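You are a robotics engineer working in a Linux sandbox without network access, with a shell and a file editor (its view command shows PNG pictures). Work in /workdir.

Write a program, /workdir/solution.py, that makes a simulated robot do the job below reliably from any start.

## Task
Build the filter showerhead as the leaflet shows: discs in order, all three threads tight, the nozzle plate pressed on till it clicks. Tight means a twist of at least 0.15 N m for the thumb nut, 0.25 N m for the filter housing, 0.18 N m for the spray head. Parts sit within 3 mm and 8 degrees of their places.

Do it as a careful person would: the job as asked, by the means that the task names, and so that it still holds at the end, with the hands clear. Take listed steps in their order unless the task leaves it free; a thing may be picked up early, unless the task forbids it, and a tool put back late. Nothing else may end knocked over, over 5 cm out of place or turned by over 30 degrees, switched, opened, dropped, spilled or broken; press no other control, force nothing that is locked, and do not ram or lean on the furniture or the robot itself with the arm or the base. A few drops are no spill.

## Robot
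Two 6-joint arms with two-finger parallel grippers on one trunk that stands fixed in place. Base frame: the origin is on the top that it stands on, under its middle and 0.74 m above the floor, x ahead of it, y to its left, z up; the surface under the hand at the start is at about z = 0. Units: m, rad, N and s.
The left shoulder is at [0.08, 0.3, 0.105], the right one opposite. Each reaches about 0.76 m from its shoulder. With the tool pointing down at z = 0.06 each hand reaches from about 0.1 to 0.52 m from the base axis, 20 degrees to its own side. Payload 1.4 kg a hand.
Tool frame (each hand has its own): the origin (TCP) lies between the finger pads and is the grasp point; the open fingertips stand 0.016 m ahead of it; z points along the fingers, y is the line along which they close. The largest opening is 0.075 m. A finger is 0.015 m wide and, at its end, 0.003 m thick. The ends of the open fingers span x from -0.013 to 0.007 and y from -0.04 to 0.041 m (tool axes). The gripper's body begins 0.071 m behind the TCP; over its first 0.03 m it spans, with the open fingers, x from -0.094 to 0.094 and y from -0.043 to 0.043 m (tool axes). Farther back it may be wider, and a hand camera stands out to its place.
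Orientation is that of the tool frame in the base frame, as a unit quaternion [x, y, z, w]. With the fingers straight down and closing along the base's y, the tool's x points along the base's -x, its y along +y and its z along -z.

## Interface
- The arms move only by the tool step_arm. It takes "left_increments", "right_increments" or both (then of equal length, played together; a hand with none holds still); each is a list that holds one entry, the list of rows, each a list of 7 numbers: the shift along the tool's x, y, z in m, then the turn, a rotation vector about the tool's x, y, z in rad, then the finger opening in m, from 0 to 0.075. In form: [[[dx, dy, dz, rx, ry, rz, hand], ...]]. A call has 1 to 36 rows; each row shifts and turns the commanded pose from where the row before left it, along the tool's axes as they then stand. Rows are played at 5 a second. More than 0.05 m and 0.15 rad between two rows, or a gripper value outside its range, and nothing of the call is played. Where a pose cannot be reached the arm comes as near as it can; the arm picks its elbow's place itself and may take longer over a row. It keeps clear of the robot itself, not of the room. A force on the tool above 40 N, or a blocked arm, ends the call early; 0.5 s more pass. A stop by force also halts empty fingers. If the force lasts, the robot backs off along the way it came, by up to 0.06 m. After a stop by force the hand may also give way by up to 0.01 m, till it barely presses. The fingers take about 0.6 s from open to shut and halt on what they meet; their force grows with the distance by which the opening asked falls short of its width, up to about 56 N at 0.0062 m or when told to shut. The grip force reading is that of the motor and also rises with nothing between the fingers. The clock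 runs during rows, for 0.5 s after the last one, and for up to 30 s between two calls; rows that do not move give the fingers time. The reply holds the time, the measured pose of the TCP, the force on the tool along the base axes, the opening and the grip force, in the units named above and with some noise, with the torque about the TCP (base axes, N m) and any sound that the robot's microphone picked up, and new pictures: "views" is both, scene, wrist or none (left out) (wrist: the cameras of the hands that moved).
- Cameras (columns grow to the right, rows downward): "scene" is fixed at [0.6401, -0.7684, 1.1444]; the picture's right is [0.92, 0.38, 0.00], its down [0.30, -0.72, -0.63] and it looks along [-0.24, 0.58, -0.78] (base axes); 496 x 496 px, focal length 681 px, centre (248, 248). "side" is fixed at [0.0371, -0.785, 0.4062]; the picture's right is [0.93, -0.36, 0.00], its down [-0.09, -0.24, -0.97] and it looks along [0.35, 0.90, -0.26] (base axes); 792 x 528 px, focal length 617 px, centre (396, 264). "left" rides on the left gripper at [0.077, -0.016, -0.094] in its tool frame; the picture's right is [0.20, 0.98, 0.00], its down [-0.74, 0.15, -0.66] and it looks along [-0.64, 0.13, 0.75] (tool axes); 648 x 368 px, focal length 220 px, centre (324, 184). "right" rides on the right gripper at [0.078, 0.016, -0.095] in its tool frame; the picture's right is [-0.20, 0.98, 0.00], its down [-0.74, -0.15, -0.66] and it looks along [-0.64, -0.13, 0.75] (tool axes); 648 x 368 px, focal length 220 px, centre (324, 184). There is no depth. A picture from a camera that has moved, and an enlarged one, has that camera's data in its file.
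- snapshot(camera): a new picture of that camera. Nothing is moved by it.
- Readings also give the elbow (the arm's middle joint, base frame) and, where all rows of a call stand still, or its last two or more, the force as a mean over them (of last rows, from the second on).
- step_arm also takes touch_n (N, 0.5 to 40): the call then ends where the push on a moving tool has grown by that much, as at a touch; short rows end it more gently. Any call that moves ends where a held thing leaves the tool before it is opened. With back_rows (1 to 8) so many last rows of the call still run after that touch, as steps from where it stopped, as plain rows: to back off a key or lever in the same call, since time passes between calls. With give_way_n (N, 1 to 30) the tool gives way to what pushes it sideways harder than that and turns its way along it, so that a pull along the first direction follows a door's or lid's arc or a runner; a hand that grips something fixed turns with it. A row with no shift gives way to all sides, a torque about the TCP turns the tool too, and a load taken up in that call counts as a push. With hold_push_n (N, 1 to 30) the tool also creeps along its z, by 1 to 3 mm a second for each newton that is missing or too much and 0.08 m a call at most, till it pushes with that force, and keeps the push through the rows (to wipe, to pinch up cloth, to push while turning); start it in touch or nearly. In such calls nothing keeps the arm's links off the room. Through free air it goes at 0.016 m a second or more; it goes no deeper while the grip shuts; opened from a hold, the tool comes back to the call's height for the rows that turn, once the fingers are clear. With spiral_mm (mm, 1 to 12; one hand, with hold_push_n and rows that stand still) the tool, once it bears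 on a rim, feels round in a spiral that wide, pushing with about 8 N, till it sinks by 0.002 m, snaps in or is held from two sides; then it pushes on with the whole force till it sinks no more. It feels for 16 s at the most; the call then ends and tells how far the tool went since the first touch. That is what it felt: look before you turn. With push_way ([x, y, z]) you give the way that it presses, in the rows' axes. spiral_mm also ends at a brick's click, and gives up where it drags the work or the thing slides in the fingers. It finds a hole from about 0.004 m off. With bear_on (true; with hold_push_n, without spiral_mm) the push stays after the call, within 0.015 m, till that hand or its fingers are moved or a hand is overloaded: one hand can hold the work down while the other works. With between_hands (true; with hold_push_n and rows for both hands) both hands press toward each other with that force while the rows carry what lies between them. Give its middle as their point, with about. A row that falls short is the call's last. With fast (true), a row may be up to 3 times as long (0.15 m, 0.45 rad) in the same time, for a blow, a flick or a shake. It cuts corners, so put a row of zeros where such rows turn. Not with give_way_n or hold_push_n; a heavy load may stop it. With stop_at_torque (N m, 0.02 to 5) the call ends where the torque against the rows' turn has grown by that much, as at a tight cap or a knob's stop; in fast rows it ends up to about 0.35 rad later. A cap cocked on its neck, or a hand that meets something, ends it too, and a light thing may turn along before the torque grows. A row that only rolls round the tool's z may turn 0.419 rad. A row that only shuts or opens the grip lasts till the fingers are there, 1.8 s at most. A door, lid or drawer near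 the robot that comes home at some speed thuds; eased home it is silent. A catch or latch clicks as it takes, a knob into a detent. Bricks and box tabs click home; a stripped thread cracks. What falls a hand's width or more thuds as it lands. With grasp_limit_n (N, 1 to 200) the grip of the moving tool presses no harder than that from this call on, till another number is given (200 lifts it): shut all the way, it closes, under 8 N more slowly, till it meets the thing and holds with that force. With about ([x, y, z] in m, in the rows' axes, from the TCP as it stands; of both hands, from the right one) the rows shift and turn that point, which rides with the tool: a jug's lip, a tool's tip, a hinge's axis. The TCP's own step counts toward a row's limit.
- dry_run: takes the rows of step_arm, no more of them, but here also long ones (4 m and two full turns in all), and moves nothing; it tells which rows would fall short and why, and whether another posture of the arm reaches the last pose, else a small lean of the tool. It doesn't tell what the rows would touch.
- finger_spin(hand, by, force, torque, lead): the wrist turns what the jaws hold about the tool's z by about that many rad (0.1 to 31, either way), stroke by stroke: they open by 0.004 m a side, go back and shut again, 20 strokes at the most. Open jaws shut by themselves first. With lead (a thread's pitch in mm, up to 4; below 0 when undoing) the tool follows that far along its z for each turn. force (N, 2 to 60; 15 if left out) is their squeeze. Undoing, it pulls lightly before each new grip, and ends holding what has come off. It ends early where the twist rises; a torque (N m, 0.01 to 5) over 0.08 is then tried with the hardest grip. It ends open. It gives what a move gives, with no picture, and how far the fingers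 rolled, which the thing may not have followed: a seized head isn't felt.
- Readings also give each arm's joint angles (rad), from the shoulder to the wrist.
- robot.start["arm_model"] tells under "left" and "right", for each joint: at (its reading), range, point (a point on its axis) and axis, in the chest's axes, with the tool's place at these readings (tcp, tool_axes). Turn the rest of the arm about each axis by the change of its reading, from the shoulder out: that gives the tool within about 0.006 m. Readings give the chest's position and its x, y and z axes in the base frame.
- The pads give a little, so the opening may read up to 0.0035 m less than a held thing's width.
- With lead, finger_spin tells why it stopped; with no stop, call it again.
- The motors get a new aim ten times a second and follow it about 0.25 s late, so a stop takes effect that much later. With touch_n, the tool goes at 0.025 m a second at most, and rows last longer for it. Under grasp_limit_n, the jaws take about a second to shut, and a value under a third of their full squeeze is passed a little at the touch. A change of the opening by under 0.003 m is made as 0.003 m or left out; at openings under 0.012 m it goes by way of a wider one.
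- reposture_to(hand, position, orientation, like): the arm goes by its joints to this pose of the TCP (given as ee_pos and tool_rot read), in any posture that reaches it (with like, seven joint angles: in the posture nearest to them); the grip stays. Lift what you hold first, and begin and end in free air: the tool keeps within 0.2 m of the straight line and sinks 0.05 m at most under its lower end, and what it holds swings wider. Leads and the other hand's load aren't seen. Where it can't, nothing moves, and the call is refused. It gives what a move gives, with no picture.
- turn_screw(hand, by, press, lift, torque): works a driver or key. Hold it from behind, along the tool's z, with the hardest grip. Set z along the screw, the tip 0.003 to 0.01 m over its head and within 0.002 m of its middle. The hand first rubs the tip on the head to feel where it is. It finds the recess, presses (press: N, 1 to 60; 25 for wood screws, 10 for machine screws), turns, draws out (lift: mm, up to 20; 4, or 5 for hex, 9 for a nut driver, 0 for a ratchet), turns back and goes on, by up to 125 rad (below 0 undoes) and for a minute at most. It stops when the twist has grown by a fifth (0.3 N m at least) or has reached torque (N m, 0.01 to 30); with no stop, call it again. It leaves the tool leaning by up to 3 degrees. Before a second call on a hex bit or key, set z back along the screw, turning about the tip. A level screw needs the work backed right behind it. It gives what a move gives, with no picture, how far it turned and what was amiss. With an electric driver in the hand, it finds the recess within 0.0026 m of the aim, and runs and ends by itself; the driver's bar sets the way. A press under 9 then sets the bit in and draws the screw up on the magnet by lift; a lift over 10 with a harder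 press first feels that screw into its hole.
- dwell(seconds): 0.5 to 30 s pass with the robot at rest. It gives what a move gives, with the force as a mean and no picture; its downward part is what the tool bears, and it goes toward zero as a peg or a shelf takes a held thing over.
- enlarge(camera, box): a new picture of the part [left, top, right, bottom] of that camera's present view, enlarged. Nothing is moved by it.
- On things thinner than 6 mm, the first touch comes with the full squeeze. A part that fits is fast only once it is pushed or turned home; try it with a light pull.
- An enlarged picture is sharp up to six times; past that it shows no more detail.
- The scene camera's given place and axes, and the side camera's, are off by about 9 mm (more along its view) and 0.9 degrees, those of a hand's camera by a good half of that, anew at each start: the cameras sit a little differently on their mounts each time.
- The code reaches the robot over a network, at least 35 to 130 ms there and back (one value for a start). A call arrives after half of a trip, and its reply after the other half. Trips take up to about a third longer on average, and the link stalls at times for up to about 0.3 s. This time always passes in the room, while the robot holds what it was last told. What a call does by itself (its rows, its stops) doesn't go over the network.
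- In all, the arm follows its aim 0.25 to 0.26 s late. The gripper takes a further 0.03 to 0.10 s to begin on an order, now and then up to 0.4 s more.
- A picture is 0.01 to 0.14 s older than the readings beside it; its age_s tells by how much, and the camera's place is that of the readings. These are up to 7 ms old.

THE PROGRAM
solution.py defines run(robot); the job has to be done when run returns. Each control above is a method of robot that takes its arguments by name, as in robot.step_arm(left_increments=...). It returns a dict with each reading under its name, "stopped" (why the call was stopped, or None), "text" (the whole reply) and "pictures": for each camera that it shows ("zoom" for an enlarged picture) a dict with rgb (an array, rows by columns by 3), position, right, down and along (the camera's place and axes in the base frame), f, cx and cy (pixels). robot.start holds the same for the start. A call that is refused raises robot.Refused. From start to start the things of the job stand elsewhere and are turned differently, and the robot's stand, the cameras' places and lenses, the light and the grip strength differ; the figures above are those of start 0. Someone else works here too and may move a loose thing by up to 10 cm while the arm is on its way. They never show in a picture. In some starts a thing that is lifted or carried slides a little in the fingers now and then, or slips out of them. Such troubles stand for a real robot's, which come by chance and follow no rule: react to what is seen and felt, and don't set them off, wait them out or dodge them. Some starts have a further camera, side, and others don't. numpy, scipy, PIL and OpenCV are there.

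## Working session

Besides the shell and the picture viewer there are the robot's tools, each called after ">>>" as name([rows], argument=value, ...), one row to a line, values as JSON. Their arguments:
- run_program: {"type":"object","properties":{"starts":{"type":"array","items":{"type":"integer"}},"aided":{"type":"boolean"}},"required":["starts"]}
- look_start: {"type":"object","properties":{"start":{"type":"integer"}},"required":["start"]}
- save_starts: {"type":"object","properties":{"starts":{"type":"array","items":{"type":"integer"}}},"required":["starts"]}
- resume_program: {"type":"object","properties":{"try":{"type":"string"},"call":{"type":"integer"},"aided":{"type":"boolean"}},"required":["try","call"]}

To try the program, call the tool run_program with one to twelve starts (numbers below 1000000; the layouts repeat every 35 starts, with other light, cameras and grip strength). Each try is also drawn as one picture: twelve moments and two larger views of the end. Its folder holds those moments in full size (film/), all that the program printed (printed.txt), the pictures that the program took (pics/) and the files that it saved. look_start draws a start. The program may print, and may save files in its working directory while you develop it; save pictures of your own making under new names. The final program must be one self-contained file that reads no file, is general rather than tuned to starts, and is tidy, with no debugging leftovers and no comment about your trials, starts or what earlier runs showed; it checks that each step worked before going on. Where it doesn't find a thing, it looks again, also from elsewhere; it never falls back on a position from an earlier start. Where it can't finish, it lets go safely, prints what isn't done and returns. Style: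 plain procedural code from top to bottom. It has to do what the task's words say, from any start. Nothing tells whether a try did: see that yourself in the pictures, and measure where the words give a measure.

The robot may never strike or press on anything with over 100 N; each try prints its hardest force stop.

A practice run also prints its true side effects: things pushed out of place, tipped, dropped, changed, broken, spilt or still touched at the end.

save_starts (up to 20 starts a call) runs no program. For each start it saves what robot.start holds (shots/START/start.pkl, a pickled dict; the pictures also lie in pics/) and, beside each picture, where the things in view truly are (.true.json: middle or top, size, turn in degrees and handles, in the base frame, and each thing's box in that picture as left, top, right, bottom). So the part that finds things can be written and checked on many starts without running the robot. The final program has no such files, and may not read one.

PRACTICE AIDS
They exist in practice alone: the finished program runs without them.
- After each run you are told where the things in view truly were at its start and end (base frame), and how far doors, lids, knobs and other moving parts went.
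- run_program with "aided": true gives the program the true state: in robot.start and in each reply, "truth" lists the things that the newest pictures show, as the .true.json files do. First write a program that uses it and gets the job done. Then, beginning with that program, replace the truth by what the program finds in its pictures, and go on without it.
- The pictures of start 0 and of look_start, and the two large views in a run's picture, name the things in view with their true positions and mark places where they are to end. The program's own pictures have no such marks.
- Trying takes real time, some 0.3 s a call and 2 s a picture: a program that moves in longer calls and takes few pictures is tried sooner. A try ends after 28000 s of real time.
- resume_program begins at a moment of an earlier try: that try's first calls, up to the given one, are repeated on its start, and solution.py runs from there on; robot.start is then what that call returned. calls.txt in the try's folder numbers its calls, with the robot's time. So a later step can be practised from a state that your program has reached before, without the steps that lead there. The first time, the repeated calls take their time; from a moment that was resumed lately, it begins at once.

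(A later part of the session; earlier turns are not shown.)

```bash
cd /workdir; cat src/f_colour.py src/g_calib.py src/h_find.py
```

```text
# ---------------------------------------------------------------- colours

# Lightness, redness and yellowness (see tint), and how much each may differ.
COLOURS = {"table": ((4.9, 0.015, 0.01), (0.45, 0.055, 0.05)), "pale": ((5.25, 0.16, 0.1), (0.35, 0.05, 0.045)),
           "black": ((3.75, 0.2, 0.15), (0.5, 0.15, 0.2)), "red": ((4.55, 0.9, 0.4), (0.45, 0.32, 0.15)),
           "orange": ((4.85, 0.58, 0.58), (0.35, 0.13, 0.13)), "yellow": ((4.9, 0.29, 0.85), (0.45, 0.1, 0.27)),
           "green": ((5.05, -0.01, 0.27), (0.45, 0.06, 0.09)), "blue": ((4.6, -0.33, -0.42), (0.5, 0.14, 0.14)),
           "wood": ((5.05, 0.29, 0.34), (0.4, 0.07, 0.09))}


def pixel_grid(view, step):
    rows, columns = view["rgb"].shape[:2]
    return np.stack(np.meshgrid(np.arange(step // 2, columns, step), np.arange(step // 2, rows, step)), -1)


def on_level(view, pixels, z):
    """Where the rays through these pixels meet a level plane."""
    way = rays(view, pixels)
    return view["p"] + way * ((z - view["p"][2]) / np.minimum(way[..., 2:], -1e-3))


def open_view(view):
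    """A mask of the pixels in which the robot itself does not show."""
    if "open" not in view:
        met = behind_robot(view, view["p"] + rays(view, pixel_grid(view, 4)), 0)
        view["open"] = cv2.resize(1 - met.astype(np.float32), view["rgb"].shape[1::-1]) > 0.9
    return view["open"]


def blanked(view, *ignored):
    """The view without the pixels in which known things show; the board and the block are left in, as a part may fall on them."""
    posts, grid = obstacles("board", *ignored), pixel_grid(view, 6)
    posts = posts[(posts[:, 4] == 0) | (norm(posts[:, :2] - things["stand"]["p"][:2]) > 0.01)]
    met = [(beside(on_level(view, grid, z), posts[posts[:, 3] > z - 0.008]) < 0.005).any(-1) for z in np.arange(0, view["p"][2], 0.012)]
    free = cv2.resize(1 - np.any(met, 0).astype(np.float32), view["rgb"].shape[1::-1]) > 0.5
    return {**{key: view[key] for key in ("hand", "rgb", "f", "c", "p", "R")}, "open": open_view(view) & free}


def logs(view):
    r, g, b = np.moveaxis(np.log(cv2.GaussianBlur(view["rgb"].astype(np.float32), (0, 0), 0.7) + 10), -1, 0)
    return np.dstack([(r + g + b) / 3, r - g, g - b])


def find_cast(views):
    """A camera's colour cast, from the bluest part of the table."""
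    some = np.vstack([logs(view)[4::8, 4::8][norm(on_level(view, pixel_grid(view, 8), 0)[..., :2] - [0.3, 0]) < 0.5] for view in views])
    some = some[some[:, 0] > 4.5]
    low, high = np.percentile(some[:, 1] + some[:, 2], [3, 25])
    state["cast", views[0]["hand"]] = np.median(some[abs(some[:, 1] + some[:, 2] - (low + high) / 2) < (high - low) / 2], 0) * [0, 1, 1]


def tint(view):
    """Each pixel's lightness, redness and yellowness as logarithms, the last two counted from the table's."""
    return logs(view) - state["cast", view["hand"]].astype(np.float32)


def painted(view, colour):
    """For each pixel, how much it is of a colour and whether it can be seen at all, from 0 to 200."""
    if colour not in view:
        t = tint(view)
        odds = {name: np.exp(-0.5 * (((t - np.float32(mean)) / np.float32(spread)) ** 2).sum(-1)) for name, (mean, spread) in COLOURS.items()}
        total = 0.1 + sum(odds.values())
        likes = {name: 1.1 * odd / total for name, odd in odds.items()}
        slope = np.sqrt(sum(cv2.Sobel(t[..., 0], -1, k, 1 - k) ** 2 for k in (0, 1)))
        likes["edge"] = cv2.GaussianBlur(np.clip(slope / 0.3 - 0.15, 0, 1), (0, 0), 1)
        likes["thin"] = np.clip(cv2.morphologyEx(t[..., 0], cv2.MORPH_BLACKHAT, np.ones((9, 9))) / 0.5 - 0.4, 0, 1) * (t[..., 1] < 0.45)
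        likes["odd"] = np.clip(1 - likes["table"] - likes["wood"], 0, 1)
        likes["ruby"] = np.clip((t[..., 1] - t[..., 2] - 0.22) / 0.2, 0, 1)
        likes["soot"] = np.clip((4.15 - t[..., 0]) / 0.45, 0, 1)
        seen = 200 * np.pad(open_view(view)[1:-1, 1:-1], 1).astype(np.float32)
        view.update({name: np.dstack([like * seen + 0.5, seen]).astype(np.uint8) for name, like in likes.items()})
    return view[colour]


def filtered(view, colour):
    """The view with all but one colour blanked for the search for edges."""
    like = painted(view, colour)[..., :1] / np.float32(200)
    return {**{key: value for key, value in view.items() if key != "grain"}, "soft": like * soft(view) + 0.7 * (1 - like)}


def share(views, colour, points):
    """How much of a colour the views show at each of these points."""
    total = sum(sample(painted(view, colour), project(view, points)).astype(np.float32) for view in views)
    return total[..., 0] / (total[..., 1] + 20)


def blobs(view):
    """The middles and colours of the round patches that the table surrounds."""
    t = tint(view)
    things = cv2.morphologyEx(((norm(t[..., 1:]) > 0.16) | (t[..., 0] < 4.2) | ~open_view(view)).astype(np.uint8),
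                              cv2.MORPH_OPEN, np.ones((3, 3), np.uint8))
    found = []
    for border in cv2.findContours(things, cv2.RETR_LIST, cv2.CHAIN_APPROX_NONE)[0]:
        pixels = border[:, 0]
        if len(pixels) < 20 or not inside(view, pixels, 1).all() or not open_view(view)[pixels[:, 1], pixels[:, 0]].all():
            continue
        (_, radius), middle = cv2.minEnclosingCircle(on_level(view, pixels, 0.007)[:, :2].astype(np.float32)), pixels.mean(0)
        area, hull = cv2.contourArea(border), cv2.contourArea(cv2.convexHull(border))
        ring = (middle + 0.7 * (pixels - middle)).astype(int)
        if 0.005 < radius < 0.05 and area > 0.9 * hull and things[ring[:, 1], ring[:, 0]].mean() > 0.8:
            found.append((middle, np.median(t[ring[:, 1], ring[:, 0]], 0)))
    return found


# ---------------------------------------------------------------- learning how the arms really stand

def tip_corners(gap):
    return np.array([[0.007, s * (gap / 2 + 0.0015), 0.016] for s in (1, -1)])


def find_tips(views):
    """The pixels of the two fingertips, which stay in place while the background changes."""
    grey = np.median([view["rgb"].mean(-1, dtype=np.float32) for view in views], 0).astype(np.float32)
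    fine = cv2.resize(grey, None, fx=5, fy=5, interpolation=cv2.INTER_CUBIC)
    dark = fine < (np.percentile(grey, 10) + np.percentile(grey, 50)) / 2
    labels = cv2.connectedComponents(dark.astype(np.uint8))[1]
    rows, columns = np.nonzero(labels == np.bincount(labels[dark]).argmax())
    p, axes = true_pose(views[0]["hand"], views[0]["q"])
    guesses = project(views[0], p + tip_corners(views[0]["gap"]) @ axes.T)[:, 0]
    tips = []
    for guess in guesses:
        side = (columns / 5 - guesses.mean()) * (guess - guesses.mean()) > 0
        top = np.sort(rows[side])[12]
        tips.append([columns[side & (rows < top + 9)].mean() / 5 - 0.4, top / 5 - 0.7])
    state["tips", views[0]["hand"]] = views[0], np.array(tips)


def softened(miss, scale):
    """Misses whose squares grow only slowly beyond a scale."""
    return np.sign(miss) * scale * np.sqrt(np.log1p((miss / scale) ** 2))


def cameras(views):
    return np.array([view["p"] for view in views]), np.array([view["R"] for view in views])


def calibrate(views, misses, more=()):
    """Finds the arms' errors, and more unknowns, that make the misses seen from these views least."""
    hands = np.array([view["hand"] for view in views])
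    q = np.array([view["q"] for view in views])

    def total(x):
        p, axes, rest = np.zeros((len(q), 3)), np.zeros((len(q), 3, 3)), [x[:48]]
        for hand, e in zip(SIDE, USUAL + SPREAD * x[:48].reshape(2, 24)):
            p[hands == hand], axes[hands == hand] = camera_at(hand, *true_pose(hand, q[hands == hand], e), e)
            view, tips = state["tips", hand]
            offset, mounted = camera_at(hand, np.zeros(3), np.eye(3), e)
            rest.append(6 * (project(dict(view, p=offset, R=mounted), tip_corners(view["gap"])) - tips).ravel())
        return np.concatenate([misses(x[48:], p, axes), *rest])

    x = least_squares(total, np.concatenate([(errors[hand] - USUAL) / SPREAD for hand in SIDE] + [more]), max_nfev=6).x
    errors.update(zip(SIDE, USUAL + SPREAD * x[:48].reshape(2, 24)))
    for view in views:
        placed(view)
    return x[48:]


def calibrate_roughly(views):
    """Makes the views agree on where the coloured patches lie, whatever they are."""
    calibrate(views, lambda *_: [])
    spots = [(i, np.r_[(pixel - view["c"]) / view["f"], 1], colour) for i, view in enumerate(views) for pixel, colour in blobs(view)]
    if len(spots) < 10:
        raise Trouble("too little is seen on the table")
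    index, ways, colours = (np.array(column) for column in zip(*spots))
    a, b = np.nonzero((index[:, None] < index) & (norm((colours[:, None] - colours) * [0.4, 1, 1]) < 0.25))

    def apart(p, axes):
        way = apply(axes[index], ways)
        ground = p[index] + way * (0.01 - p[index, 2:]) / np.minimum(way[:, 2:], -0.1)
        return (ground[a] - ground[b])[:, :2]

    for reach in (0.1, 0.04, 0.015):
        near = norm(apart(*cameras(views))) < reach
        a, b = a[near], b[near]
        calibrate(views, lambda _, p, axes: softened(apart(p, axes).ravel(), reach / 5) / 0.003)


# ---------------------------------------------------------------- measuring where things are

def refine(things, views, reaches=(3, 2, 1), arms=False):
    """Shifts and tilts things, each by about its play, till their outlines lie on the edges in the views.

    The reaches, in mm, say how far off an edge may be in each round. With arms, the arms' errors are learnt too."""
    first = np.array([[thing["p"], thing["axis"]] for thing in things])
    play = np.array([thing["play"] for thing in things])
    frames = np.array([frame(axis) for axis in first[:, 1]])
    x = np.zeros(5 * len(things))

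    def moves(x):
        x = x.reshape(-1, 5)
        return x[:, :3] * play[:, [0, 0, 1]], rot(apply(frames[:, :, :2], x[:, 3:] * play[:, 2:]))

    for reach in reaches:
        turns, found = moves(x)[1], []
        for k, thing in enumerate(things):
            for i, view in enumerate(views):
                points, normals = contour(view, thing)
                if len(points) > 5:
                    pixels = max(1.5, reach / 1000 * view["f"] / norm(view["p"] - thing["p"]))
                    at = project(view, thing["p"] + points)
                    if pixels > 8:
                        edge, trust = edges(view, at + best_shift(view, at, normals, pixels), normals, 3 + pixels / 8)
                    else:
                        edge, trust = edges(view, at, normals, pixels)
                    weight = np.sqrt(trust * 10000 / view["f"] / (len(points) + 30))
                    found.append(np.c_[np.tile([k, i, view["f"], max(0.5, pixels / 4)], (len(points), 1)), points @ turns[k], normals, edge - view["c"], weight, trust])
        if not found:
            return np.zeros(len(things))
        found = np.vstack(found)
        (k, i), (f, scale), (weight, trust) = found[:, :2].T.astype(int), found[:, 2:4].T, found[:, 11:].T

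        def off_edge(x, p, axes):
            shifts, turns = moves(x)
            local = np.einsum("ni,nij->nj", (first[:, 0] + shifts)[k] + np.einsum("nij,nj->ni", turns[k], found[:, 4:7]) - p[i], axes[i])
            return ((f[:, None] * local[:, :2] / local[:, 2:] - found[:, 9:11]) * found[:, 7:9]).sum(1)

        def misses(x, p, axes):
            return np.r_[weight * softened(off_edge(x, p, axes), scale), x]

        x = calibrate(views, misses, x) if arms else least_squares(misses, x, args=cameras(views), max_nfev=8).x
        for thing, (p, axis), shift, turned in zip(things, first, *moves(x)):
            thing.update(p=p + shift, axis=turned @ axis)
    on_edge = trust * np.exp(-(off_edge(x, *cameras(views)) / (1.5 * scale)) ** 2)
    return np.bincount(k, on_edge, len(things)) / (np.bincount(k, minlength=len(things)) + 10)


# ---------------------------------------------------------------- finding things by their colours

def hoop(radius, z, count=12):
    angle = np.linspace(0, 2 * np.pi, count, endpoint=False) + 100 * radius
    return np.c_[radius * np.cos(angle), radius * np.sin(angle), np.full(count, z)] / 1000


def dots(xs, ys, z):
    return np.array([(x, y, z) for x in xs for y in ys]) / 1000


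def fringe(x, y, z):
    return np.vstack([dots((-x, x), (-0.7 * y, 0, 0.7 * y), z), dots((-0.8 * x, -0.3 * x, 0.3 * x, 0.8 * x), (-y, y), z)])


def patch(colour, radius, z, hole=True):
    """The marks of a round patch: its colour inside the rim, not outside or in its hole, and table around it."""
    return [(np.vstack([hoop(0.6 * radius, z, 6), hoop(0.85 * radius, z)]), colour, 0.8 if hole else 0.5),
            (hoop(1.2 * radius + 2, z), colour, -0.8), (hoop(2, z - 2, 3), colour, -0.3 if hole else 0.3),
            (hoop(1.2 * radius + 12, 0, 8), "table", 0.2)]


# What each kind of thing shows as it lies about: points (mm), their colour and their weight.
MARKS = {
    "pale": patch("pale", 23, 10), "copper": patch("yellow", 23, 13), "carbon": patch("black", 23, 13),
    "clay": patch("orange", 23, 13), "zeolite": patch("green", 23, 13), "nut": patch("blue", 14, 11),
    "plate": patch("pale", 29, 13, False), "head": patch("pale", 25, 62, False),
    "chrome": [(np.vstack([hoop(8, 30, 6), hoop(18, 27)]), "odd", 0.7), (np.vstack([hoop(8, 30, 6), hoop(18, 27)]), "edge", 0.7),
               (hoop(50, 20), "odd", -0.7), (hoop(50, 20), "edge", -0.7)],
    "limiter": [(hoop(3, 14, 6), "yellow", 0.8), (hoop(13, 12, 6), "yellow", -1), (hoop(16, 5, 6), "table", 0.2)],
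    "seal": [(hoop(27.5, 20, 24), "red", 1.3), (hoop(20, 20), "red", -1)],
    "washer": [(hoop(8.7, 20), "thin", 1.2), (hoop(15, 20), "thin", -1), (hoop(19, 20), "black", -1)],
    "board": [(np.vstack([fringe(66, 36, 8), dots((20,), (-20, 20), 8)]), "wood", 0.7), (fringe(75, 45, 8), "wood", -0.7),
              (hoop(27.5, 20) - [0.024, 0, 0], "red", 0.4)],
    "block": [(fringe(46, 36, 28), "wood", 0.5), (hoop(17, 74), "pale", 0.3),
              (np.vstack([fringe(47, 37, 15), dots((-65, -57, 57, 65), (-6, 6), 2)]), "table", -0.5),
              (np.vstack([dots((-63, 63), (-32, -22, 22, 32), 0), dots((-40, -15, 15, 40), (-52, 52), 10)]), "table", 0.7)],
    "housing": [(dots((-35, -15, 5, 25, 40), (-29, 29), 29), "edge", 0.5),
                (np.vstack([dots((-65, -48, 50), (-20, 20), 50), dots((-65, -48, 50), (0,), 58)]), "edge", 0.4),
                (np.vstack([dots((-61, -53, 49), (-14, 0, 14), 55), dots((58,), (0,), 36)]), "table", -0.7),
                (np.vstack([dots((-50, -20, 10, 40), (-43, 43), 29), dots((-15, 0, 15), (-10, 10), 40)]), "edge", -0.5),
                (np.vstack([dots((-50, -20, 10, 40), (-45, 45), 29), dots((63,), (-24, 24), 29)]), "table", 0.7)],
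    "leaflet": [(np.vstack([dots(range(-195, 200, 39), (-95 + z / 2,), z) for z in (20, 100, 200)]), "pale", 0.3),
                (np.vstack([dots(range(-175, 180, 25), (-95 + z / 2,), z) for z in (45, 110, 175)]), "edge", 0.6),
                (dots(range(-195, 200, 39), (-115,), 0), "table", 0.3), (dots((-225, 225), (-95, -80, -65), 0), "table", 0.3)],
}


def tipped(poses):
    """The axes of poses given as x, y, z, a tilt about x and y, and a turn about z."""
    return rot(poses[..., 3:] * [1, 1, 0]) @ turn(2, poses[..., 5])


def likeness(kind, views, poses):
    """How well a kind of thing at each of these poses explains the views; about 1 at best."""
    if len(poses) > 5000:
        return np.concatenate([likeness(kind, views, some) for some in np.array_split(poses, len(poses) // 5000 + 1)])
    score, axes = 0, np.swapaxes(tipped(poses), 1, 2)
    for points, colour, weight in MARKS[kind]:
        score = score + weight * share(views, colour, poses[:, None, :3] + points @ axes).mean(-1)
    return score


def improve(score, best, spread, count=150):
    """The pose near these that scores best, and its score, by ever closer trials."""
    dice = np.random.RandomState(0)
    for shrink in 0.7 ** np.arange(7):
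        poses = np.vstack([best, best[dice.randint(len(best), size=count)] + shrink * dice.randn(count, 6) * spread])
        scores = score(poses)
        best = poses[np.argsort(-scores)[:count // 20]]
    return best[0], scores.max()


def ground(places):
    """The height of what a thing would lie on at these places."""
    rests = np.array(things["board"]["posts"] + things["stand"]["posts"][:2])
    return ((beside(places, rests) < 0.003) * rests[:, 3]).max(-1)


def candidates(kind, views, middle, reach, posts, drop=None):
    """The likeliest poses for a kind of thing within reach of a point, clear of the posts.

    A fallen thing's marks have dropped, and what showed such marks at the first look over the table counts against them."""
    size = norm(MARKS[kind][0][0][:, :2]).max()
    step, turns = np.clip(size / 4, 0.003, 0.04), 24 if size > 0.04 else 1
    places = np.stack(np.meshgrid(*[np.arange(-reach, reach, step)] * 2), -1).reshape(-1, 2)
    places = places[norm(places) < reach] + middle[:2]
    places = places[beside(places, posts).min(1) > min(size / 2, 0.015)]
    if not len(places):
        return []
    places = np.c_[places, np.zeros(len(places)) if drop is None else ground(places) - drop]
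    poses = np.vstack([np.c_[places, np.tile([0, 0, yaw], (len(places), 1))] for yaw in np.arange(turns) * 2 * np.pi / turns])

    def score(poses):
        scores = likeness(kind, views, poses)
        if drop is not None and scores.max() > 0.15:
            scores[scores > 0.15] -= 0.7 * np.maximum(likeness(kind, state["views"], poses[scores > 0.15]) - 0.15, 0)
        return scores

    scores, found = score(poses), []
    for _ in range(min(12 if kind in ("housing", "block") else 3, len(poses))):
        best = poses[scores.argmax()]
        scores[(norm(poses[:, :2] - best[:2]) < 0.03) & (np.cos(poses[:, 5] - best[5]) > 0.7)] = -9
        found.append(improve(score, best[None], [step / 2, step / 2, 0, 0, 0, 0.15 * (turns > 1)]))
    return found
```

```bash
cd /workdir; cat src/i_parts.py src/l_run.py
```

```text
# ---------------------------------------------------------------- the parts

def profile(*rows):
    """Radius and height (mm) along the side of a round body, and whether a rim shows there."""
    return np.array(rows, float) * [0.001, 0.001, 1]


def disc(hole, radius, height):
    return profile((hole, 0, 1), (radius, 0, 0), (radius, 0.3, 1), (radius, height - 0.7, 1), (radius - 0.7, height, 0),
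                   (hole + 1.4, height, 0), (hole, height - 1.4, 1), (hole, 0, 0))


def band(inner, outer, height):
    return profile((inner, 0.5, 1), (inner + 0.5, 0, 0), (outer - 0.5, 0, 0), (outer, 0.5, 1), (outer, height - 0.5, 1),
                   (outer - 0.5, height, 0), (inner + 0.5, height, 0), (inner, height - 0.5, 1), (inner, 0.5, 0))


DISC, MESH = disc(5.6, 23, 13), disc(5.6, 23, 8)

# The marks by which each thing is found, and its shape.
KINDS = {
    "leaflet": ("leaflet", None), "board": ("board", None),
    "stand": ("block", profile((0, 52, 0), (31, 52, 1), (31, 60, 1), (24.3, 60, 0), (24.3, 73, 0), (23, 74, 1), (4.9, 74, 0),
                               (4.9, 154, 1), (4.5, 154, 0), (4.5, 165.5, 0), (4.1, 166, 0), (4.1, 168, 1), (0, 168, 0))),
    "copper disc": ("copper", DISC), "clay disc": ("clay", DISC), "zeolite disc": ("zeolite", DISC),
    "carbon disc": ("carbon", DISC), "thumb nut": ("nut", disc(5.3, 14, 13)),
    "first mesh": ("pale", MESH), "second mesh": ("pale", MESH), "calcium disc": ("pale", DISC),
    "spray head": ("head", profile((0, 0, 0), (15.6, 0, 1), (15.6, 24.7, 0), (29, 43.5, 0), (29, 53.5, 1), (25, 53.5, 0),
                                   (25, 60.8, 0), (23.8, 62, 1), (0, 62, 0))),
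    "nozzle plate": ("plate", profile((0, 0, 0), (29, 0, 1), (29, 10.5, 1), (27, 12.5, 0), (0, 12.5, 0))),
    "flow limiter": ("limiter", profile((0, 0, 0), (5.2, 0, 0), (6.5, 1, 1), (6.5, 18.5, 1), (5.2, 20, 1), (0, 20, 0))),
    "housing": ("housing", profile((0, 16, 0), (24.8, 16, 0), (24.8, 1.5, 0), (26.3, 0, 1), (29, 0, 1), (29, 16, 1), (28.4, 16, 0),
                                   (28.4, 110.5, 1), (28.4, 113.5, 1), (24, 116, 0), (10.4, 116, 0), (10.2, 131, 1),
                                   (8.4, 131, 0), (7, 129.6, 1), (7, 120, 0), (0, 120, 0))),
    "seal": ("seal", band(25, 29.4, 5)), "washer": ("washer", band(7.1, 10.4, 5)),
}


def thing_at(name, pose):
    """A thing lying at a pose of its marks; its play says how far it may be from there sideways, in height and in tilt."""
    axes = tipped(pose)
    thing = {"name": name, "shape": KINDS[name][1], "p": pose[:3], "axis": axes[:, 2], "yaw": pose[5], "play": (0.01, 0.001, 0)}
    if name == "housing":
        thing.update(p=pose[:3] + axes @ [-0.0655, 0, 0.029], axis=axes[:, 0], play=(0.01, 0.002, 0.05))
    elif name in ("seal", "washer"):
        thing.update(p=pose[:3] + 0.0175 * axes[:, 2], play=(0.005, 0.003, 0.2))
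    return thing


def middle_of(thing):
    return thing["p"] + (0 if thing["shape"] is None else thing["axis"] * thing["shape"][:, 1].max() / 2)


def note(thing):
    """Enters a thing, with the room that it takes, among those that are known."""
    name, p, yaw = thing["name"], thing["p"], thing["yaw"]
    if name == "leaflet":
        posts = [post(p + turn(2, yaw) @ [0, y, 0], 0, top, (0.215, 0.1 - top / 3), yaw) for y, top in ((0.012, 0.04), (0.02, 0.1), (0.03, 0.16), (0.04, 0.22), (0.05, 0.28))]
    elif name == "board":
        posts = [post(p, 0, 0.008, (0.07, 0.04), yaw), post(p + turn(2, yaw) @ [-0.024, 0, 0], 0, 0.016, (0.015, 0.034), yaw),
                 post(p + turn(2, yaw) @ [0.046, 0, 0], 0, 0.014, (0.006, 0.006), yaw)]
    elif name == "stand":
        posts = [post(p, 0, 0.031, (0.051, 0.041), yaw), post(p, 0, 0.006, (0.071, 0.012), yaw), post(p, 0.031, 0.075), post(p, 0.005, 0.168)]
    elif name == "housing" and thing["axis"][2] < 0.7:
        yaw = np.arctan2(thing["axis"][1], thing["axis"][0])
        posts = [post(middle_of(thing), 0, top, (0.066, half), yaw) for half, top in ((0.029, 0.044), (0.02, 0.058))]
    else:
        (radius, height), lean = thing["shape"][:, :2].max(0), norm(thing["axis"][:2])
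        posts = [post(middle_of(thing), np.hypot(radius, lean * height / 2), p[2] + height * abs(thing["axis"][2]) + radius * lean)]
    things[name] = dict(thing, posts=posts)


def sightings(name, views, middle, reach, posts, drop=None):
    """The thing at the places where it fits these views best, each with how sure that is; 1 is a clear sight."""
    kind, shape = KINDS[name]
    found = []
    for pose, like in candidates(kind, views, middle, reach, posts, drop):
        if kind in ("seal", "washer"):
            pose, like = improve(partial(likeness, kind, views), pose[None], [0.004, 0.004, 0.002, 0.3, 0.3, 0], 400)
        thing = thing_at(name, pose)
        thing["sure"] = like if shape is None else 0.6 * like + refine([thing], views, (5, 3, 2, 1))[0]
        if kind == "block":
            turns = np.c_[np.tile([*thing["p"], 0, 0], (60, 1)), np.radians(np.arange(0, 180, 3))]
            thing["yaw"] = turns[likeness(kind, views, turns).argmax(), 5]
        found.append(thing)
    return found


def spot(name, views, middle=TABLE, reach=0.62):
    """Notes a thing where it fits these views best."""
    found = sightings(name, views, middle, reach, obstacles(*things) if name in ("seal", "washer") else obstacles(name, "seal", "washer"))
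    if not found:
        raise Trouble(f"the {name} is not seen")
    note(max(found, key=lambda thing: thing["sure"]))


# ---------------------------------------------------------------- looking over the table

SURVEY = np.array([[-0.3, -0.3, 1.7, 1.3, 0.3, -1.1], [0, -0.3, 1.8, 1.2, 0.5, -1.7], [0.2, -0.2, 1.4, 1.4, 0.6, -1.9],
                   [0.85, -0.42, 1.88, 1.4, 1, -1.2], [1.1, -0.55, 1.92, 1.3, 0.4, -1.8], [0.4, -0.5, 1.8, 1.3, 0.2, -1.2],
                   [-0.2, -0.45, 1.8, 1.35, 0, 0], [-0.6, -0.4, 1.8, 1.3, -0.4, 1.4]])


def sweep(hand, swing=0.0):
    """Pictures of the table from high postures."""
    views = []
    for q in (SURVEY + [swing, 0, 0, 0, 0, 0]) * [SIDE[hand], 1, 1, 1, SIDE[hand], SIDE[hand]]:
        if clearance(hand, q, obstacles()) > 0.01:
            travel(hand, q)
            views.append(snapshot(hand))
    travel(hand, REST)
    return views


def identify(views):
    """Calibrates the arms on the views and finds everything in them."""
    calibrate_roughly(views)
    for name in KINDS:
        if name == "spray head":
            discs = [thing for thing in things.values() if thing["shape"] is not None]
            refine(discs, views, (3, 2, 1), arms=True)
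            pale = sorted(discs[-3:], key=lambda thing: thing["p"][2] + thing["shape"][:, 1].max())
            for thing, called in zip(pale, ("first mesh", "second mesh", "calcium disc")):
                thing.update(name=called, shape=KINDS[called][1], p=thing["p"] * [1, 1, 0])
            for thing in discs:
                note(thing)
        spot(name, views, *(things["board"]["p"], 0.08) if name in ("seal", "washer") else (TABLE, 0.85 if name == "leaflet" else 0.62))


def note_wall():
    """Keeps the arms off the wall, which runs behind the leaflet, parallel to the board."""
    leaflet, board = things["leaflet"], things["board"]
    back = turn(2, board["yaw"])[:, 1]
    back = back * np.sign(back @ (leaflet["p"] - board["p"]))
    things["wall"] = {"posts": [post(leaflet["p"] + 0.605 * back, 0, 2, (2, 0.5), board["yaw"])]}


def look_at(hand, point, tilt=0.3, distance=0.2, swing=0.0, slant=-0.25, more_posts=()):
    """Takes a hand's camera to where it sees a point about as asked; tells whether there is such a place.

    The swing is counted from the way the arm reaches out, the slant from the middle of the picture toward the fingers."""
    wishes = np.stack(np.meshgrid(np.arange(-1.8, 1.81, 0.15), np.arange(-0.6, 0.61, 0.15), (1, 1.2, 1.45)), -1).reshape(-1, 3)
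    axes = tool_axes(bearing(hand, point) + swing + wishes[:, 0], tilt + wishes[:, 1])
    offset, camera = camera_at(hand, np.zeros(3), axes)
    q = joints_for(hand, point - offset - unit(camera @ [0, slant, 1]) * distance * wishes[:, 2:], axes)
    cost = norm(wishes * [1, 1.5, 1.5] - [0, 0, 1.5])
    cost[(slack(q) < 0.08) | (clearance(hand, q, np.vstack([obstacles(), *more_posts]), 0.04) < 0.02)] = np.inf
    if np.isfinite(cost.min()):
        travel(hand, q[cost.argmin()])
    return np.isfinite(cost.min())


def look_over(swing):
    """Finds everything and learns how the arms stand, from two sweeps and close looks at the stand."""
    views = []
    for hand in SIDE:
        views += sweep(hand, swing)
        find_cast(views[-len(SURVEY):])
        find_tips(views[-len(SURVEY):])
    identify(views)
    note_wall()
    rod = things["stand"]["p"] * [1, 1, 0] + [0, 0, 0.11]
    for hand in SIDE:
        for tilt, distance, swing, slant in ((0.6, 0.19, -0.9, -0.2), (0.85, 0.17, 0, 0), (0.6, 0.19, 0.9, -0.2)):
            if look_at(hand, rod, tilt, distance, swing, slant):
                views += [close_up(hand, rod, 0.075), snapshot(hand)]
        travel(hand, REST)
    firm = [things[name] for name in KINDS if name not in ("leaflet", "board", "housing", "seal", "washer")]
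    for thing in firm:
        thing.update(p=thing["p"] * [1, 1, 0], play=(0.01, 0, 0))
    sure = refine(firm, views, (14, 7, 3, 2, 1), arms=True)
    say("firm", sure.round(2))  # dev
    if min(sure[0], np.median(sure)) < 0.2:
        raise Trouble("the stand and the parts are not made out")
    for thing in firm:
        note(thing)
    for name in ("board", "housing", "seal", "washer"):
        spot(name, views, middle_of(things[name]), 0.025)
    state["views"] = [blanked(view) for view in views[:2 * len(SURVEY)]]


def survey():
    """Looks over the table, from other postures again if need be."""
    for hand in SIDE:
        follow(hand, np.linspace(joints(hand), REST, 9)[1:])
    for swing in (0, -0.1):
        try:
            return look_over(swing)
        except Trouble as trouble:
            print(f"Looking again: {trouble}.")
            things.clear()
            errors.update(left=USUAL.copy(), right=USUAL.copy())
    return look_over(-0.2)


# ---------------------------------------------------------------- the job

def on_tower(name):
    """Guesses for a part on the tower, from its seat upward; its foot is left out, as the part below shows the same rim."""
    low, high = PARTS[name]["seat"], PARTS[name]["lands" if name in THREADS else "entry"]
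    heights = np.linspace(low, high, int((high - low) / 0.008) + 2)
    return [{**things[name], "p": tower_at(height), "axis": UP, "from": 0.002} for height in heights[:5]]


def look_on_tower(name):
    """The part as a look at the tower from the side shows it, or None."""
    for hand in SIDE:
        travel(hand, REST)
    for hand in sorted(SIDE, key=lambda hand: norm(tower_at(0) - foot(hand))):
        if watch_tower(hand, PARTS[name]["seat"], bearing(hand, tower_at(0)) + np.pi / 2):
            part = ring_on_tower(hand, name) if name in RINGS else seen_on_tower(on_tower(name), [hand], 6, 0.43)
            travel(hand, REST)
            if part is not None and part["p"][2] > PARTS[name]["seat"] - 0.003:
                return part
    return None


def seated(name, part):
    return part is not None and norm(part["p"] - tower_at(PARTS[name]["seat"])) < 0.003 and norm(part["axis"][:2]) < 0.12


def drive_home(name, hands):
    """Pushes, screws or presses a part into its seat, as it needs; tells whether it sits there."""
    if name in RINGS:
        return comb(name)
    if name in THREADS or name == "nozzle plate":
        return (screw if name in THREADS else press)(name) and seated(name, look_on_tower(name))
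    return seated(name, seen_on_tower(on_tower(name), hands[-1:], 6, 0.43)) or seated(name, look_on_tower(name))


def empty_hands():
    """Lays down what a hand still holds, and takes both hands away."""
    for hand in SIDE:
        if len(load[hand]):
            (put_aside if holding(hand, held["name"]) and "gone" not in held else let_go)(hand)
    for hand in sorted(SIDE, key=lambda hand: norm(pose(hand)[0] - tower_at(0.15))):
        travel(hand, REST)


def fit(name):
    """Puts a part on the tower and drives it home; after a mishap, it finds out where the part is and goes on from there."""
    placed = False
    for _ in range(6):
        try:
            if drive_home(name, [] if placed else put_on(name)):
                return
            print(f"The {name} does not sit in its place yet.")
        except Missing:
            raise
        except Trouble as trouble:
            print(f"A mishap: {trouble}.")
            say("TROUBLE", trouble)  # dev
        truth(name)  # dev
        for hand in SIDE:
            if len(load[hand]):
                note(dict(things[name], p=in_hand(hand)["p"] * [1, 1, 0]))
        empty_hands()
        placed = norm((things[name]["p"] - tower_at(0))[:2]) < 0.05 and look_on_tower(name)
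        if placed:
            note(placed)
        elif not find_again(name, things[name]["p"]):
            raise Missing(f"the {name} is nowhere to be seen")
    raise Trouble(f"the {name} could not be fitted")


def add_to_tower(name):
    seat = PARTS[name]["seat"]
    shape = KINDS[name][1] + [0, seat, 0]
    note(dict(things[name], p=tower_at(seat), axis=UP))
    things["stand"]["shape"] = np.vstack([things["stand"]["shape"], [0, shape[0, 1], 0], shape, [0, shape[-1, 1], 0]])
    built.append(name)


def assemble():
    for name in PARTS:
        if name not in built:
            fit(name)
            add_to_tower(name)
            done_with(name)  # dev


def run(robot):
    begin(robot)
    try:
        survey()
        done_with("survey")  # dev
        assemble()
    except (Trouble, robot.Refused) as trouble:
        print(f"Stopped: {trouble}. Not done: {', '.join(name for name in PARTS if name not in built)}.")
        checkpoint("stopped")  # dev
    try:
        empty_hands()
    except (Trouble, robot.Refused) as trouble:
        print(f"The hands are not clear: {trouble}.")
```

```bash
cd /workdir; cat src/j_take.py
```

```text
# ---------------------------------------------------------------- taking a part

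def fitting(entry, lands, seat, tips, beyond, grip, tilts):
    return {"entry": entry / 1000, "lands": lands / 1000, "seat": seat / 1000, "tips": tips / 1000, "beyond": beyond / 1000,
            "grip": grip, "tilts": np.radians(tilts)}


# The parts in the leaflet's order. Heights (mm) of a part's foot where it meets the tower, where it is let go and where it ends up;
# how far the fingertips stand over its foot and beyond its middle; the grip in N; the tilts of the hand that suit it.
PARTS = {
    "seal": fitting(74, 79, 60, 1.3, 0, 12, (48, 45, 42)),
    "first mesh": fitting(168, 74, 74, 1.2, 0.5, 15, (42,)),
    "copper disc": fitting(168, 82, 82, 1.5, 1, 15, (38, 42)),
    "calcium disc": fitting(168, 95, 95, 1.5, 1, 15, (34, 38, 30, 42)),
    "carbon disc": fitting(168, 108, 108, 1.5, 1, 15, (34, 38, 30, 42)),
    "clay disc": fitting(168, 121, 121, 1.5, 1, 15, (34, 38, 30, 42)),
    "zeolite disc": fitting(168, 134, 134, 1.5, 1, 15, (34, 38, 30, 42)),
    "second mesh": fitting(168, 147, 147, 1.2, 0.5, 15, (34, 38, 30, 42)),
    "thumb nut": fitting(168, 164, 155, 3.5, 1.5, 30, (38, 42, 34, 30)),
    "housing": fitting(155, 70.7, 65.2, 70, 10, 200, (60, 66, 72, 78, 84, 90)),
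    "flow limiter": fitting(196, 187, 185, 11.5, 1, 10, (42, 46, 38, 34, 30)),
    "washer": fitting(205, 208, 196.2, 1, 0, 3, (42, 46, 50, 38, 34, 30)),
    "spray head": fitting(201, 188, 183, 39, 4, 200, (50, 55, 45, 60, 40)),
    "nozzle plate": fitting(245, 238.2, 236.7, 1.5, 1, 15, (42, 38, 34)),
}
# For each thread: the twist (N m) that is asked for, that at which running it down ends, the opening between strokes and the grip (N).
THREADS = {"thumb nut": (0.15, 0.22, 0.039, 200), "housing": (0.25, 0.28, WIDE, 30), "spray head": (0.18, 0.22, WIDE, 30)}
# For each rubber ring: its colour, the opening of the fingers that push it home, and their force (N).
RINGS = {"seal": ("ruby", 0.0515, 9), "washer": ("soot", 0.0152, 3)}
# How far the axis of a long part is from upright when it lies on its side.
LYING = {"housing": np.pi / 2, "flow limiter": np.pi / 2, "spray head": 1.27}
PITCH = 0.0016
CORNER = np.array([0.007, 0, 0.016])
HEADINGS = np.radians(np.arange(-180, 180, 6))


def size_of(name):
    """The radius and height of a part."""
    return KINDS[name][1][:, :2].max(0)


def span_of(name):
    """The width of what the fingers close on, and how far its middle lies beside the part's: the seal is taken by its wall."""
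    inner, outer = KINDS[name][1][0, 0], size_of(name)[0]
    return (outer - inner, (outer + inner) / 2) if name == "seal" else (2 * outer, 0)


def gap_for(name):
    return min(WIDE, span_of(name)[0] + (0.01 if name == "seal" else 0.016))


def tower_at(height):
    return np.array([*things["stand"]["p"][:2], height])


def hold_pose(name, p, axis, heading, tilt):
    """The tool pose that holds a part whose foot is at p; a tilt of over half a turn comes at it from its foot.

    A ring overhangs its rest, so there the fingers reach under it; they grip higher where the camera would meet the table."""
    tips = -0.001 if name in RINGS and 0.012 < p[2] < 0.025 and axis[2] > 0.93 else PARTS[name]["tips"]
    if tilt > np.pi:
        p, axis, tilt, tips = p + size_of(name)[1] * axis, -axis, tilt - np.pi, 0.006
    if axis[2] > 0.99:
        tips = max(tips, min(0.022 + 0.078 * np.sin(tilt) - 0.121 * np.cos(tilt) - p[2], 0.6 * size_of(name)[1]))
    axes, way = frame(axis) @ tool_axes(heading, tilt), 1 if tilt > -0.5 else -1
    beyond = way * (PARTS[name]["beyond"] + 0.008 * (way * tilt - np.clip(way * tilt, 0.5, 1.05)))
    return p + apply(frame(axis) @ turn(2, heading), [beyond, span_of(name)[1], tips - 0.012 * min(np.sin(tilt), 0)]) - axes @ CORNER, axes


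def ways_up(hand, p):
    """Points on a long and on a short way up from the table; far out, they slant toward the arm."""
    out = (p - foot(hand))[..., None, :] * [1, 1, 0]
    slant = np.clip((norm(out)[..., None] - 0.52) / 0.1, 0, 1) * unit(out)
    way = np.c_[[0, 0.02, 0.045, 0.075]] * UP - np.c_[[0, 0, 0.012, 0.03]] * slant
    return p[..., None, None, :] + np.stack([way, 0.55 * way], -3)


def way_costs(hand, name, p, axes):
    return awkwardness(hand, ways_up(hand, p), axes[..., None, None, :, :], obstacles(name), gap_for(name)) + [0, 0.5]


def way_up(hand, name, p, axes):
    return ways_up(hand, p)[way_costs(hand, name, p, axes).argmin()]


def clear_height(name):
    """The height of a part's foot at which it is well above the tower."""
    return max(PARTS[name]["entry"], 0.168) + 0.02


def around_tower(name):
    """The obstacles for a hand that works on the tower."""
    posts = obstacles(name)
    return posts[(norm(posts[:, :2] - tower_at(0)[:2]) > 0.01) | (posts[:, 4] > 0)]


def heading_costs(hand, name, p, axes, gap):
    """How awkward each heading is for going down the tower; the tool poses are those for height 0."""
    heights = np.linspace(PARTS[name]["seat"], clear_height(name), 4)
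    cost = awkwardness(hand, p[:, None] + heights[:, None] * UP, axes[:, None], around_tower(name), gap)
    return cost + 0.2 * abs((HEADINGS - bearing(hand, tower_at(0)) + np.pi) % (2 * np.pi) - np.pi)


def best_at_tower(hand, name, tilt):
    """How awkward it is to put a part on the tower with this hand and tilt, and the best heading for it."""
    cost = heading_costs(hand, name, *hold_pose(name, tower_at(0), UP, HEADINGS, tilt), gap_for(name))
    return cost.min(), HEADINGS[cost.argmin()]


def out_of_sight(thing, eyes):
    """From which of these places other things hide a thing."""
    posts, sight = obstacles(thing["name"], "board"), eyes + np.linspace(0.1, 0.9, 9)[:, None, None] * (middle_of(thing) - eyes)
    return ((beside(sight, posts) < 0.008) & (sight[..., 2:] < posts[:, 3] + 0.003)).any((0, 2))


def best_on_table(hand, thing, tilt):
    """How awkward it is to take a thing where it lies with this hand and tilt, and the best heading for it."""
    name = thing["name"]
    p, axes = hold_pose(name, thing["p"], thing["axis"], HEADINGS, tilt)
    level = abs(axes[:, 2, 1]) < 0.4
    p, axes, headings = p[level], axes[level], HEADINGS[level]
    cost = way_costs(hand, name, p, axes).min(-1) + 4 * abs(axes[:, 2, 1]) + 0.4 * out_of_sight(thing, camera_at(hand, p + 0.02 * UP, axes)[0])
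    cost += 0.2 * (tilt < 0) + 0.05 * (1 + unit(axes[:, :2, 0]) @ unit(thing["p"] - foot(hand))[:2])
    cost += sum(0.3 * np.maximum(np.cos(headings - heading), 0) ** 4 for part, heading in tried if part == name)
    return cost.min(), headings[cost.argmin()]


def choose_grasp(thing, uses):
    """The cost, hand, tilt and heading of the best way to take a thing, among uses given as cost, hand and tilt."""
    best = np.inf, None, None, None
    for use, hand, tilt in sorted(uses):
        if use < best[0]:
            cost, heading = best_on_table(hand, thing, tilt)
            best = (use + cost, hand, tilt, heading) if use + cost < best[0] else best
    return best


def uses_at_tower(name):
    """The cost, hand and tilt of each way to hold a part at the tower; one that has toppled is taken more from its side."""
    tilts = np.r_[PARTS[name]["tilts"], np.radians([66, 74, 82, 90] if things[name]["axis"][2] < 0.7 and name != "housing" else [])]
    return [(best_at_tower(hand, name, tilt)[0] + 0.03 * rank, hand, tilt) for hand in SIDE for rank, tilt in enumerate(tilts)]


def resting(name, place, lean, yaw):
    """A part with its middle over a place, leaning toward a yaw."""
    thing, axis = thing_at(name, np.zeros(6)), turn(2, yaw) @ turn(1, lean) @ UP
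    height = ground(place) - (thing["shape"][:, :2] @ [-np.sin(lean), np.cos(lean)]).min()
    thing.update(p=np.r_[place[:2] - axis[:2] * size_of(name)[1] / 2, height], axis=axis)
    return dict(thing, play=(0.005, 0.002, thing["play"][2] or 0.15 * (lean > 0)))


def free_places(name, lean):
    """A part as it would lie at various free places of the table."""
    places = np.stack(np.meshgrid(np.arange(0.2, 0.56, 0.02), np.arange(-0.36, 0.37, 0.02)), -1).reshape(-1, 2)
    room, laid = beside(places, obstacles(name)).min(1) - max(size_of(name) * [1, 0.5]), []
    around = np.c_[places, np.zeros(len(places))][:, None] + hoop(35, 0)
    room[share(state["views"], "odd", around).mean(-1) > 0.45] = 0
    while room.max() > 0.015 and len(laid) < 200:
        place = places[room.argmax()]
        room[norm(places - place) < (0.09 if lean else 0.07)] = 0
        laid += [resting(name, place, lean, yaw) for yaw in np.radians(np.arange(0, 360, 30) if lean else [0])]
    return laid


def choose_shift(thing, uses):
    """The cost, hand, tilt and heading of the best way to move a thing to an easier place, and the thing as it will lie there.

    One that stands on its top is tipped just far enough to settle on its side."""
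    lean, tilts = 0, np.r_[-20:41:10, 44, 47, 50, 52]
    if thing["name"] in LYING and thing["axis"][2] < 0.7:
        lean, tilts = (1.78, [224, 227, 230]) if thing["axis"][2] < -0.7 else (LYING[thing["name"]], np.r_[60:131:10, -110:-39:10])
    picks = sorted((*best_on_table(hand, thing, tilt), hand, tilt) for hand in SIDE for tilt in np.radians(tilts))[:4]
    best = np.inf, None, None, None, None
    for laid in free_places(thing["name"], lean):
        cost, hand, tilt, _ = choose_grasp(laid, [(cost, hand, tilt) for cost, _, hand, tilt in picks])
        if cost < best[0]:
            cost += min(choose_grasp(laid, [use for use in uses if use[0] + cost < best[0]])[0], 3)
        if cost < best[0]:
            best = cost, hand, tilt, best_on_table(hand, thing, tilt)[1], laid
    return best


def best_fit(guesses, views, reach, clear=0.55):
    """The guess that fits the views best once it is refined, and how sure that is; a clear fit ends the search."""
    sure = []
    while len(sure) < len(guesses) and max(sure, default=0) < clear:
        guess = guesses[len(sure)]
        fits = [refine([guess], views, (reach, min(reach, 3), 1.5, 0.7))[0]]
        fits += [refine([dict(guess)], [view], (1.5, 0.7))[0] for view in views if len(views) > 1]
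        sure.append(np.mean(sorted(fits)[-2:]) - 0.02 * bool(sure))
    return guesses[np.argmax(sure)], max(sure)


def seen_closely(hand, thing, reach, least):
    """The thing as a close look from this hand shows it, or None if it is not within reach (mm) of its place."""
    view = close_up(hand, middle_of(thing), max(size_of(thing["name"]) * [1, 0.5]) + reach / 1000)
    guesses = [dict(thing, play=(reach / 2000, 0.003, thing["play"][2]))]
    guesses += [dict(guesses[0], p=thing["p"] + farther * unit(thing["p"] - view["p"]), axis=UP if thing["axis"][2] > 0.97 else thing["axis"])
                for farther in (-reach / 2000, 0, reach / 2000)]
    seen, sure = best_fit(guesses, [view], reach)
    trace("look", view, [seen], f"{thing['name']} {sure:.2f} {np.round((seen['p'] - thing['p']) * 1000, 1)} {np.round(seen['axis'], 2)}", [thing])  # dev
    return seen if sure > least else None


def holding(hand, name):
    span = span_of(name)[0]
    return (span / 5 if name in RINGS else span - 0.007) < width(hand) < span + 0.003


def grip(hand, name, force):
    """Closes the fingers on a part and tells whether they hold it."""
    fingers(hand, 0, force)
    send(hand, still(hand, 3))
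    return holding(hand, name)


def keep_in_hand(hand, thing):
    """Notes how a thing sits in a hand."""
    p, axes = pose(hand)
    held.clear()
    held.update(thing, hand=hand, p=(thing["p"] - p) @ axes, axis=thing["axis"] @ axes)
    radius, height = size_of(thing["name"])
    load[hand] = [(*(held["p"] + along * held["axis"]), radius) for along in np.linspace(min(radius, height / 2), max(height - radius, height / 2), 3)]


def in_hand(hand):
    p, axes = pose(hand)
    thing = dict(held, p=p + axes @ held["p"], axis=axes @ held["axis"])
    return dict(thing, dent=axes[:, 1] * max(0.96 - width(hand) / span_of("washer")[0], 0)) if held["name"] == "washer" else thing


def let_go(hand):
    load[hand] = ()
    fingers(hand, gap_for(held["name"]), step=0.0031)


def lift(hand, way, axes):
    """Takes the hand up from the table along a way."""
    corners = [pose(hand)] + [(point, axes) for point in way[1:2] if point[2] > pose(hand)[0][2]] + [(way[-1], axes)]
    follow(hand, np.vstack([joints_for(hand, *line(a, b, 0.012)) for a, b in zip(corners, corners[1:])]))


def take(name, hand, tilt, heading, least):
    """Picks a part up if its outline fits at least so well at its place and the hand has room; tells whether it came along."""
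    fingers(hand, gap_for(name))
    p, axes = hold_pose(name, things[name]["p"], things[name]["axis"], heading, tilt)
    way = way_up(hand, name, p, axes) - p
    travel(hand, joints_for(hand, p + way[-1], axes))
    for reach in (12, 5):
        thing = seen_closely(hand, things[name], reach, least)
        if thing:
            note(thing)
        if not thing or np.isinf(way_costs(hand, name, *hold_pose(name, thing["p"], thing["axis"], heading, tilt)).min()):
            lift(hand, p + way, axes)
            return False
        p, axes = hold_pose(name, thing["p"], thing["axis"], heading, tilt)
        if reach > 5:
            near = p + (size_of(name)[1] * abs(thing["axis"][2]) / 4 + 0.018) * UP
            glide(hand, near + 0.002 * UP, axes, 0.01)
            settle(hand, near, axes, 0.001, 4)
    sink(hand, p, axes, 0.009)
    say("  at", np.round((pose(hand)[0] - p) * 1000, 1))  # dev
    gripped = grip(hand, name, PARTS[name]["grip"])
    say("  grip", status(hand))  # dev
    at, turned = pose(hand)
    keep_in_hand(hand, dict(thing, p=thing["p"] - ((middle_of(thing) - at) @ turned[:, 1] + span_of(name)[1]) * turned[:, 1]))
    if not gripped:
        let_go(hand)
    lift(hand, p + way, axes)
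    if gripped and not holding(hand, name):
        let_go(hand)
    return len(load[hand]) > 0


def carry_pose(hand, goal, axes=None, axis=UP):
    """The tool pose, with about these axes, at which the held part has its foot at the goal and this axis."""
    axes = pose(hand)[1] if axes is None else axes
    lean = np.cross(axes @ held["axis"], axis)
    axes = rot(unit(lean) * np.arcsin(norm(lean))) @ axes
    return goal - axes @ held["p"], axes


def lay_down(hand, laid, tilt):
    """Puts the held part on the table, to lie as given."""
    axes = hold_pose(laid["name"], laid["p"], laid["axis"], best_on_table(hand, laid, tilt)[1], tilt)[1]
    p, axes = carry_pose(hand, laid["p"], axes, laid["axis"])
    way = way_up(hand, laid["name"], p, axes) - p
    travel(hand, joints_for(hand, p + way[-1], axes))
    glide(hand, p + 0.015 * UP, axes)
    sink(hand, p - 0.002 * UP, axes, 0.009)
    let_go(hand)
    note(laid)
    lift(hand, p + way, axes)


def put_aside(hand):
    """Lays the held part on the handiest free place of the table."""
    tilt = np.arctan2(-held["axis"][0], -held["axis"][2])
    places = free_places(held["name"], LYING.get(held["name"], 0) * (abs(tilt) > 1.1 or held["name"] == "housing"))
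    ways = [(best_on_table(hand, laid, tilt - less)[0] + 5 * less, less, laid) for laid in places for less in (0, 0.15)]
    cost, less, laid = min(ways, key=lambda way: way[0], default=(np.inf, 0, None))
    if np.isinf(cost):
        raise Trouble(f"there is no place to lay the {held['name']} down")
    held["axis"] = turn(1, -less) @ held["axis"]
    lay_down(hand, laid, tilt - less)


def suspects(name, views, middle, reach, cleared):
    """The few places, other than the cleared ones, where the views are likeliest to show a part that has fallen or been moved."""
    kind, (radius, height) = "chrome" if name == "spray head" else KINDS[name][0], size_of(name)
    marks, plain, found = MARKS[kind][0][0][0, 2], [blanked(view, name) for view in views], []
    for drop in {marks - min(level, height, marks) for level in (marks, radius + 0.001)}:
        for pose, like in candidates(kind, plain, middle, reach, obstacles(name, "board", "stand", *RINGS), drop):
            found.append((like + (refine([thing_at(name, pose)], views, (5, 3, 2, 1))[0] - 0.3 if name == "housing" else 0), *pose[:2]))
    places = []
    for like, *place in sorted(found, reverse=True):
        if like > 0.25 and all(norm(other - place) > 0.025 for other in places + cleared):
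            places.append(np.array(place))
            if len(places) < 4: say("  sighted", round(like, 2), np.round(places[-1] * 1000))  # dev
    return places[:3]


def lying_at(name, place, views):
    """A part as close views show it lying near a place, upright or toppled, and how sure that is."""
    leans = {"housing": [90], "flow limiter": [0, 90], "spray head": [0, 73, 180, 150, 110]}.get(name, [0, 15, 32, 55, 88])
    ways = [resting(name, place, lean, yaw) for lean in np.radians(leans) for yaw in steps(0, 2 * np.pi, 0.27 / (np.sin(lean) + 0.01))]
    reach = min(0.008 + size_of(name).max() / 2, 0.028)
    plain = [filtered(view, RINGS[name][0]) for view in views] if name in RINGS else views
    ways = [slid(way, plain, reach) for way in ways]
    ways = ways[:1] + sorted(ways[1:], key=lambda way: -way["sure"])[:6]
    return best_fit([slid(way, plain, reach / 3) for way in ways], views, 100 * reach, 0.7)


def looks_at(place, distance, radius):
    """Pictures of a place from two sides, as far as the arms get there."""
    views = []
    for hand in sorted(SIDE, key=lambda hand: norm(place - foot(hand))):
        for swing in (-0.7, 0.7):
            if len(views) < 2 and look_at(hand, place, 0.2, distance, swing, more_posts=[post(place, 0.04, 0.065)]):
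                views.append(close_up(hand, place, radius))
        travel(hand, REST)
    return views


def find_again(name, place):
    """Looks for a part near a place, then all over the table, and makes sure of it from close by; tells whether it is found."""
    places = []
    for swing in (None, 0, -0.15):
        if swing is None:
            views, around = looks_at(place * [1, 1, 0], 0.3, 1), (place, 0.22)
        else:
            views, around = sweep("left", swing) + sweep("right", swing), (TABLE, 0.62)
        places = suspects(name, views, *around, places) if views else []
        for there in places:
            close = looks_at(middle_of(resting(name, there, LYING.get(name, 0), 0)), 0.16, max(size_of(name) * [1, 0.5]) + 0.025)
            thing, sure = lying_at(name, there, close) if close else (None, 0)
            for k, view in enumerate(close): trace("again", view, [thing], f"{name} {sure:.2f}", n=k)  # dev
            if close: say("  found", round(sure, 2), np.round(middle_of(thing) * 1000), thing["axis"].round(2))  # dev
            if sure > (0.34 if name == "housing" else 0.42):
                note(thing)
                return True
    return False


def fetch(name):
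    """Takes a part in a way that suits the tower, by way of an easier place if need be; gives the hand and its tilt."""
    shifted = False
    for count in range(6):
        uses = uses_at_tower(name)
        cost, hand, tilt, heading = choose_grasp(things[name], uses)
        shift = choose_shift(things[name], uses) if cost > 0.6 and not shifted or np.isinf(cost) else (np.inf,)
        laid = None
        say(name, hand, round(cost, 2), "shift", shift[:2])  # dev
        if shift[0] + 0.2 < cost:
            cost, hand, tilt, heading, laid = shift
        if np.isinf(cost):
            raise Trouble(f"neither hand can take the {name}")
        travel(OTHER[hand], REST)
        say("  take", np.degrees([tilt, heading]).round(), np.round(things[name]["p"] * 1000), np.round(things[name]["axis"], 2))  # dev
        if not take(name, hand, tilt, heading, max((0.38 if name == "housing" else 0.44) - 0.04 * count, 0.3)):
            tried.append((name, heading))
            if not find_again(name, middle_of(things[name])):
                raise Missing(f"the {name} is nowhere to be seen")
        elif laid is None:
            return hand, tilt
        else:
            lay_down(hand, laid, tilt)
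            travel(hand, REST)
            shifted = True
    raise Trouble(f"the {name} could not be picked up")
```

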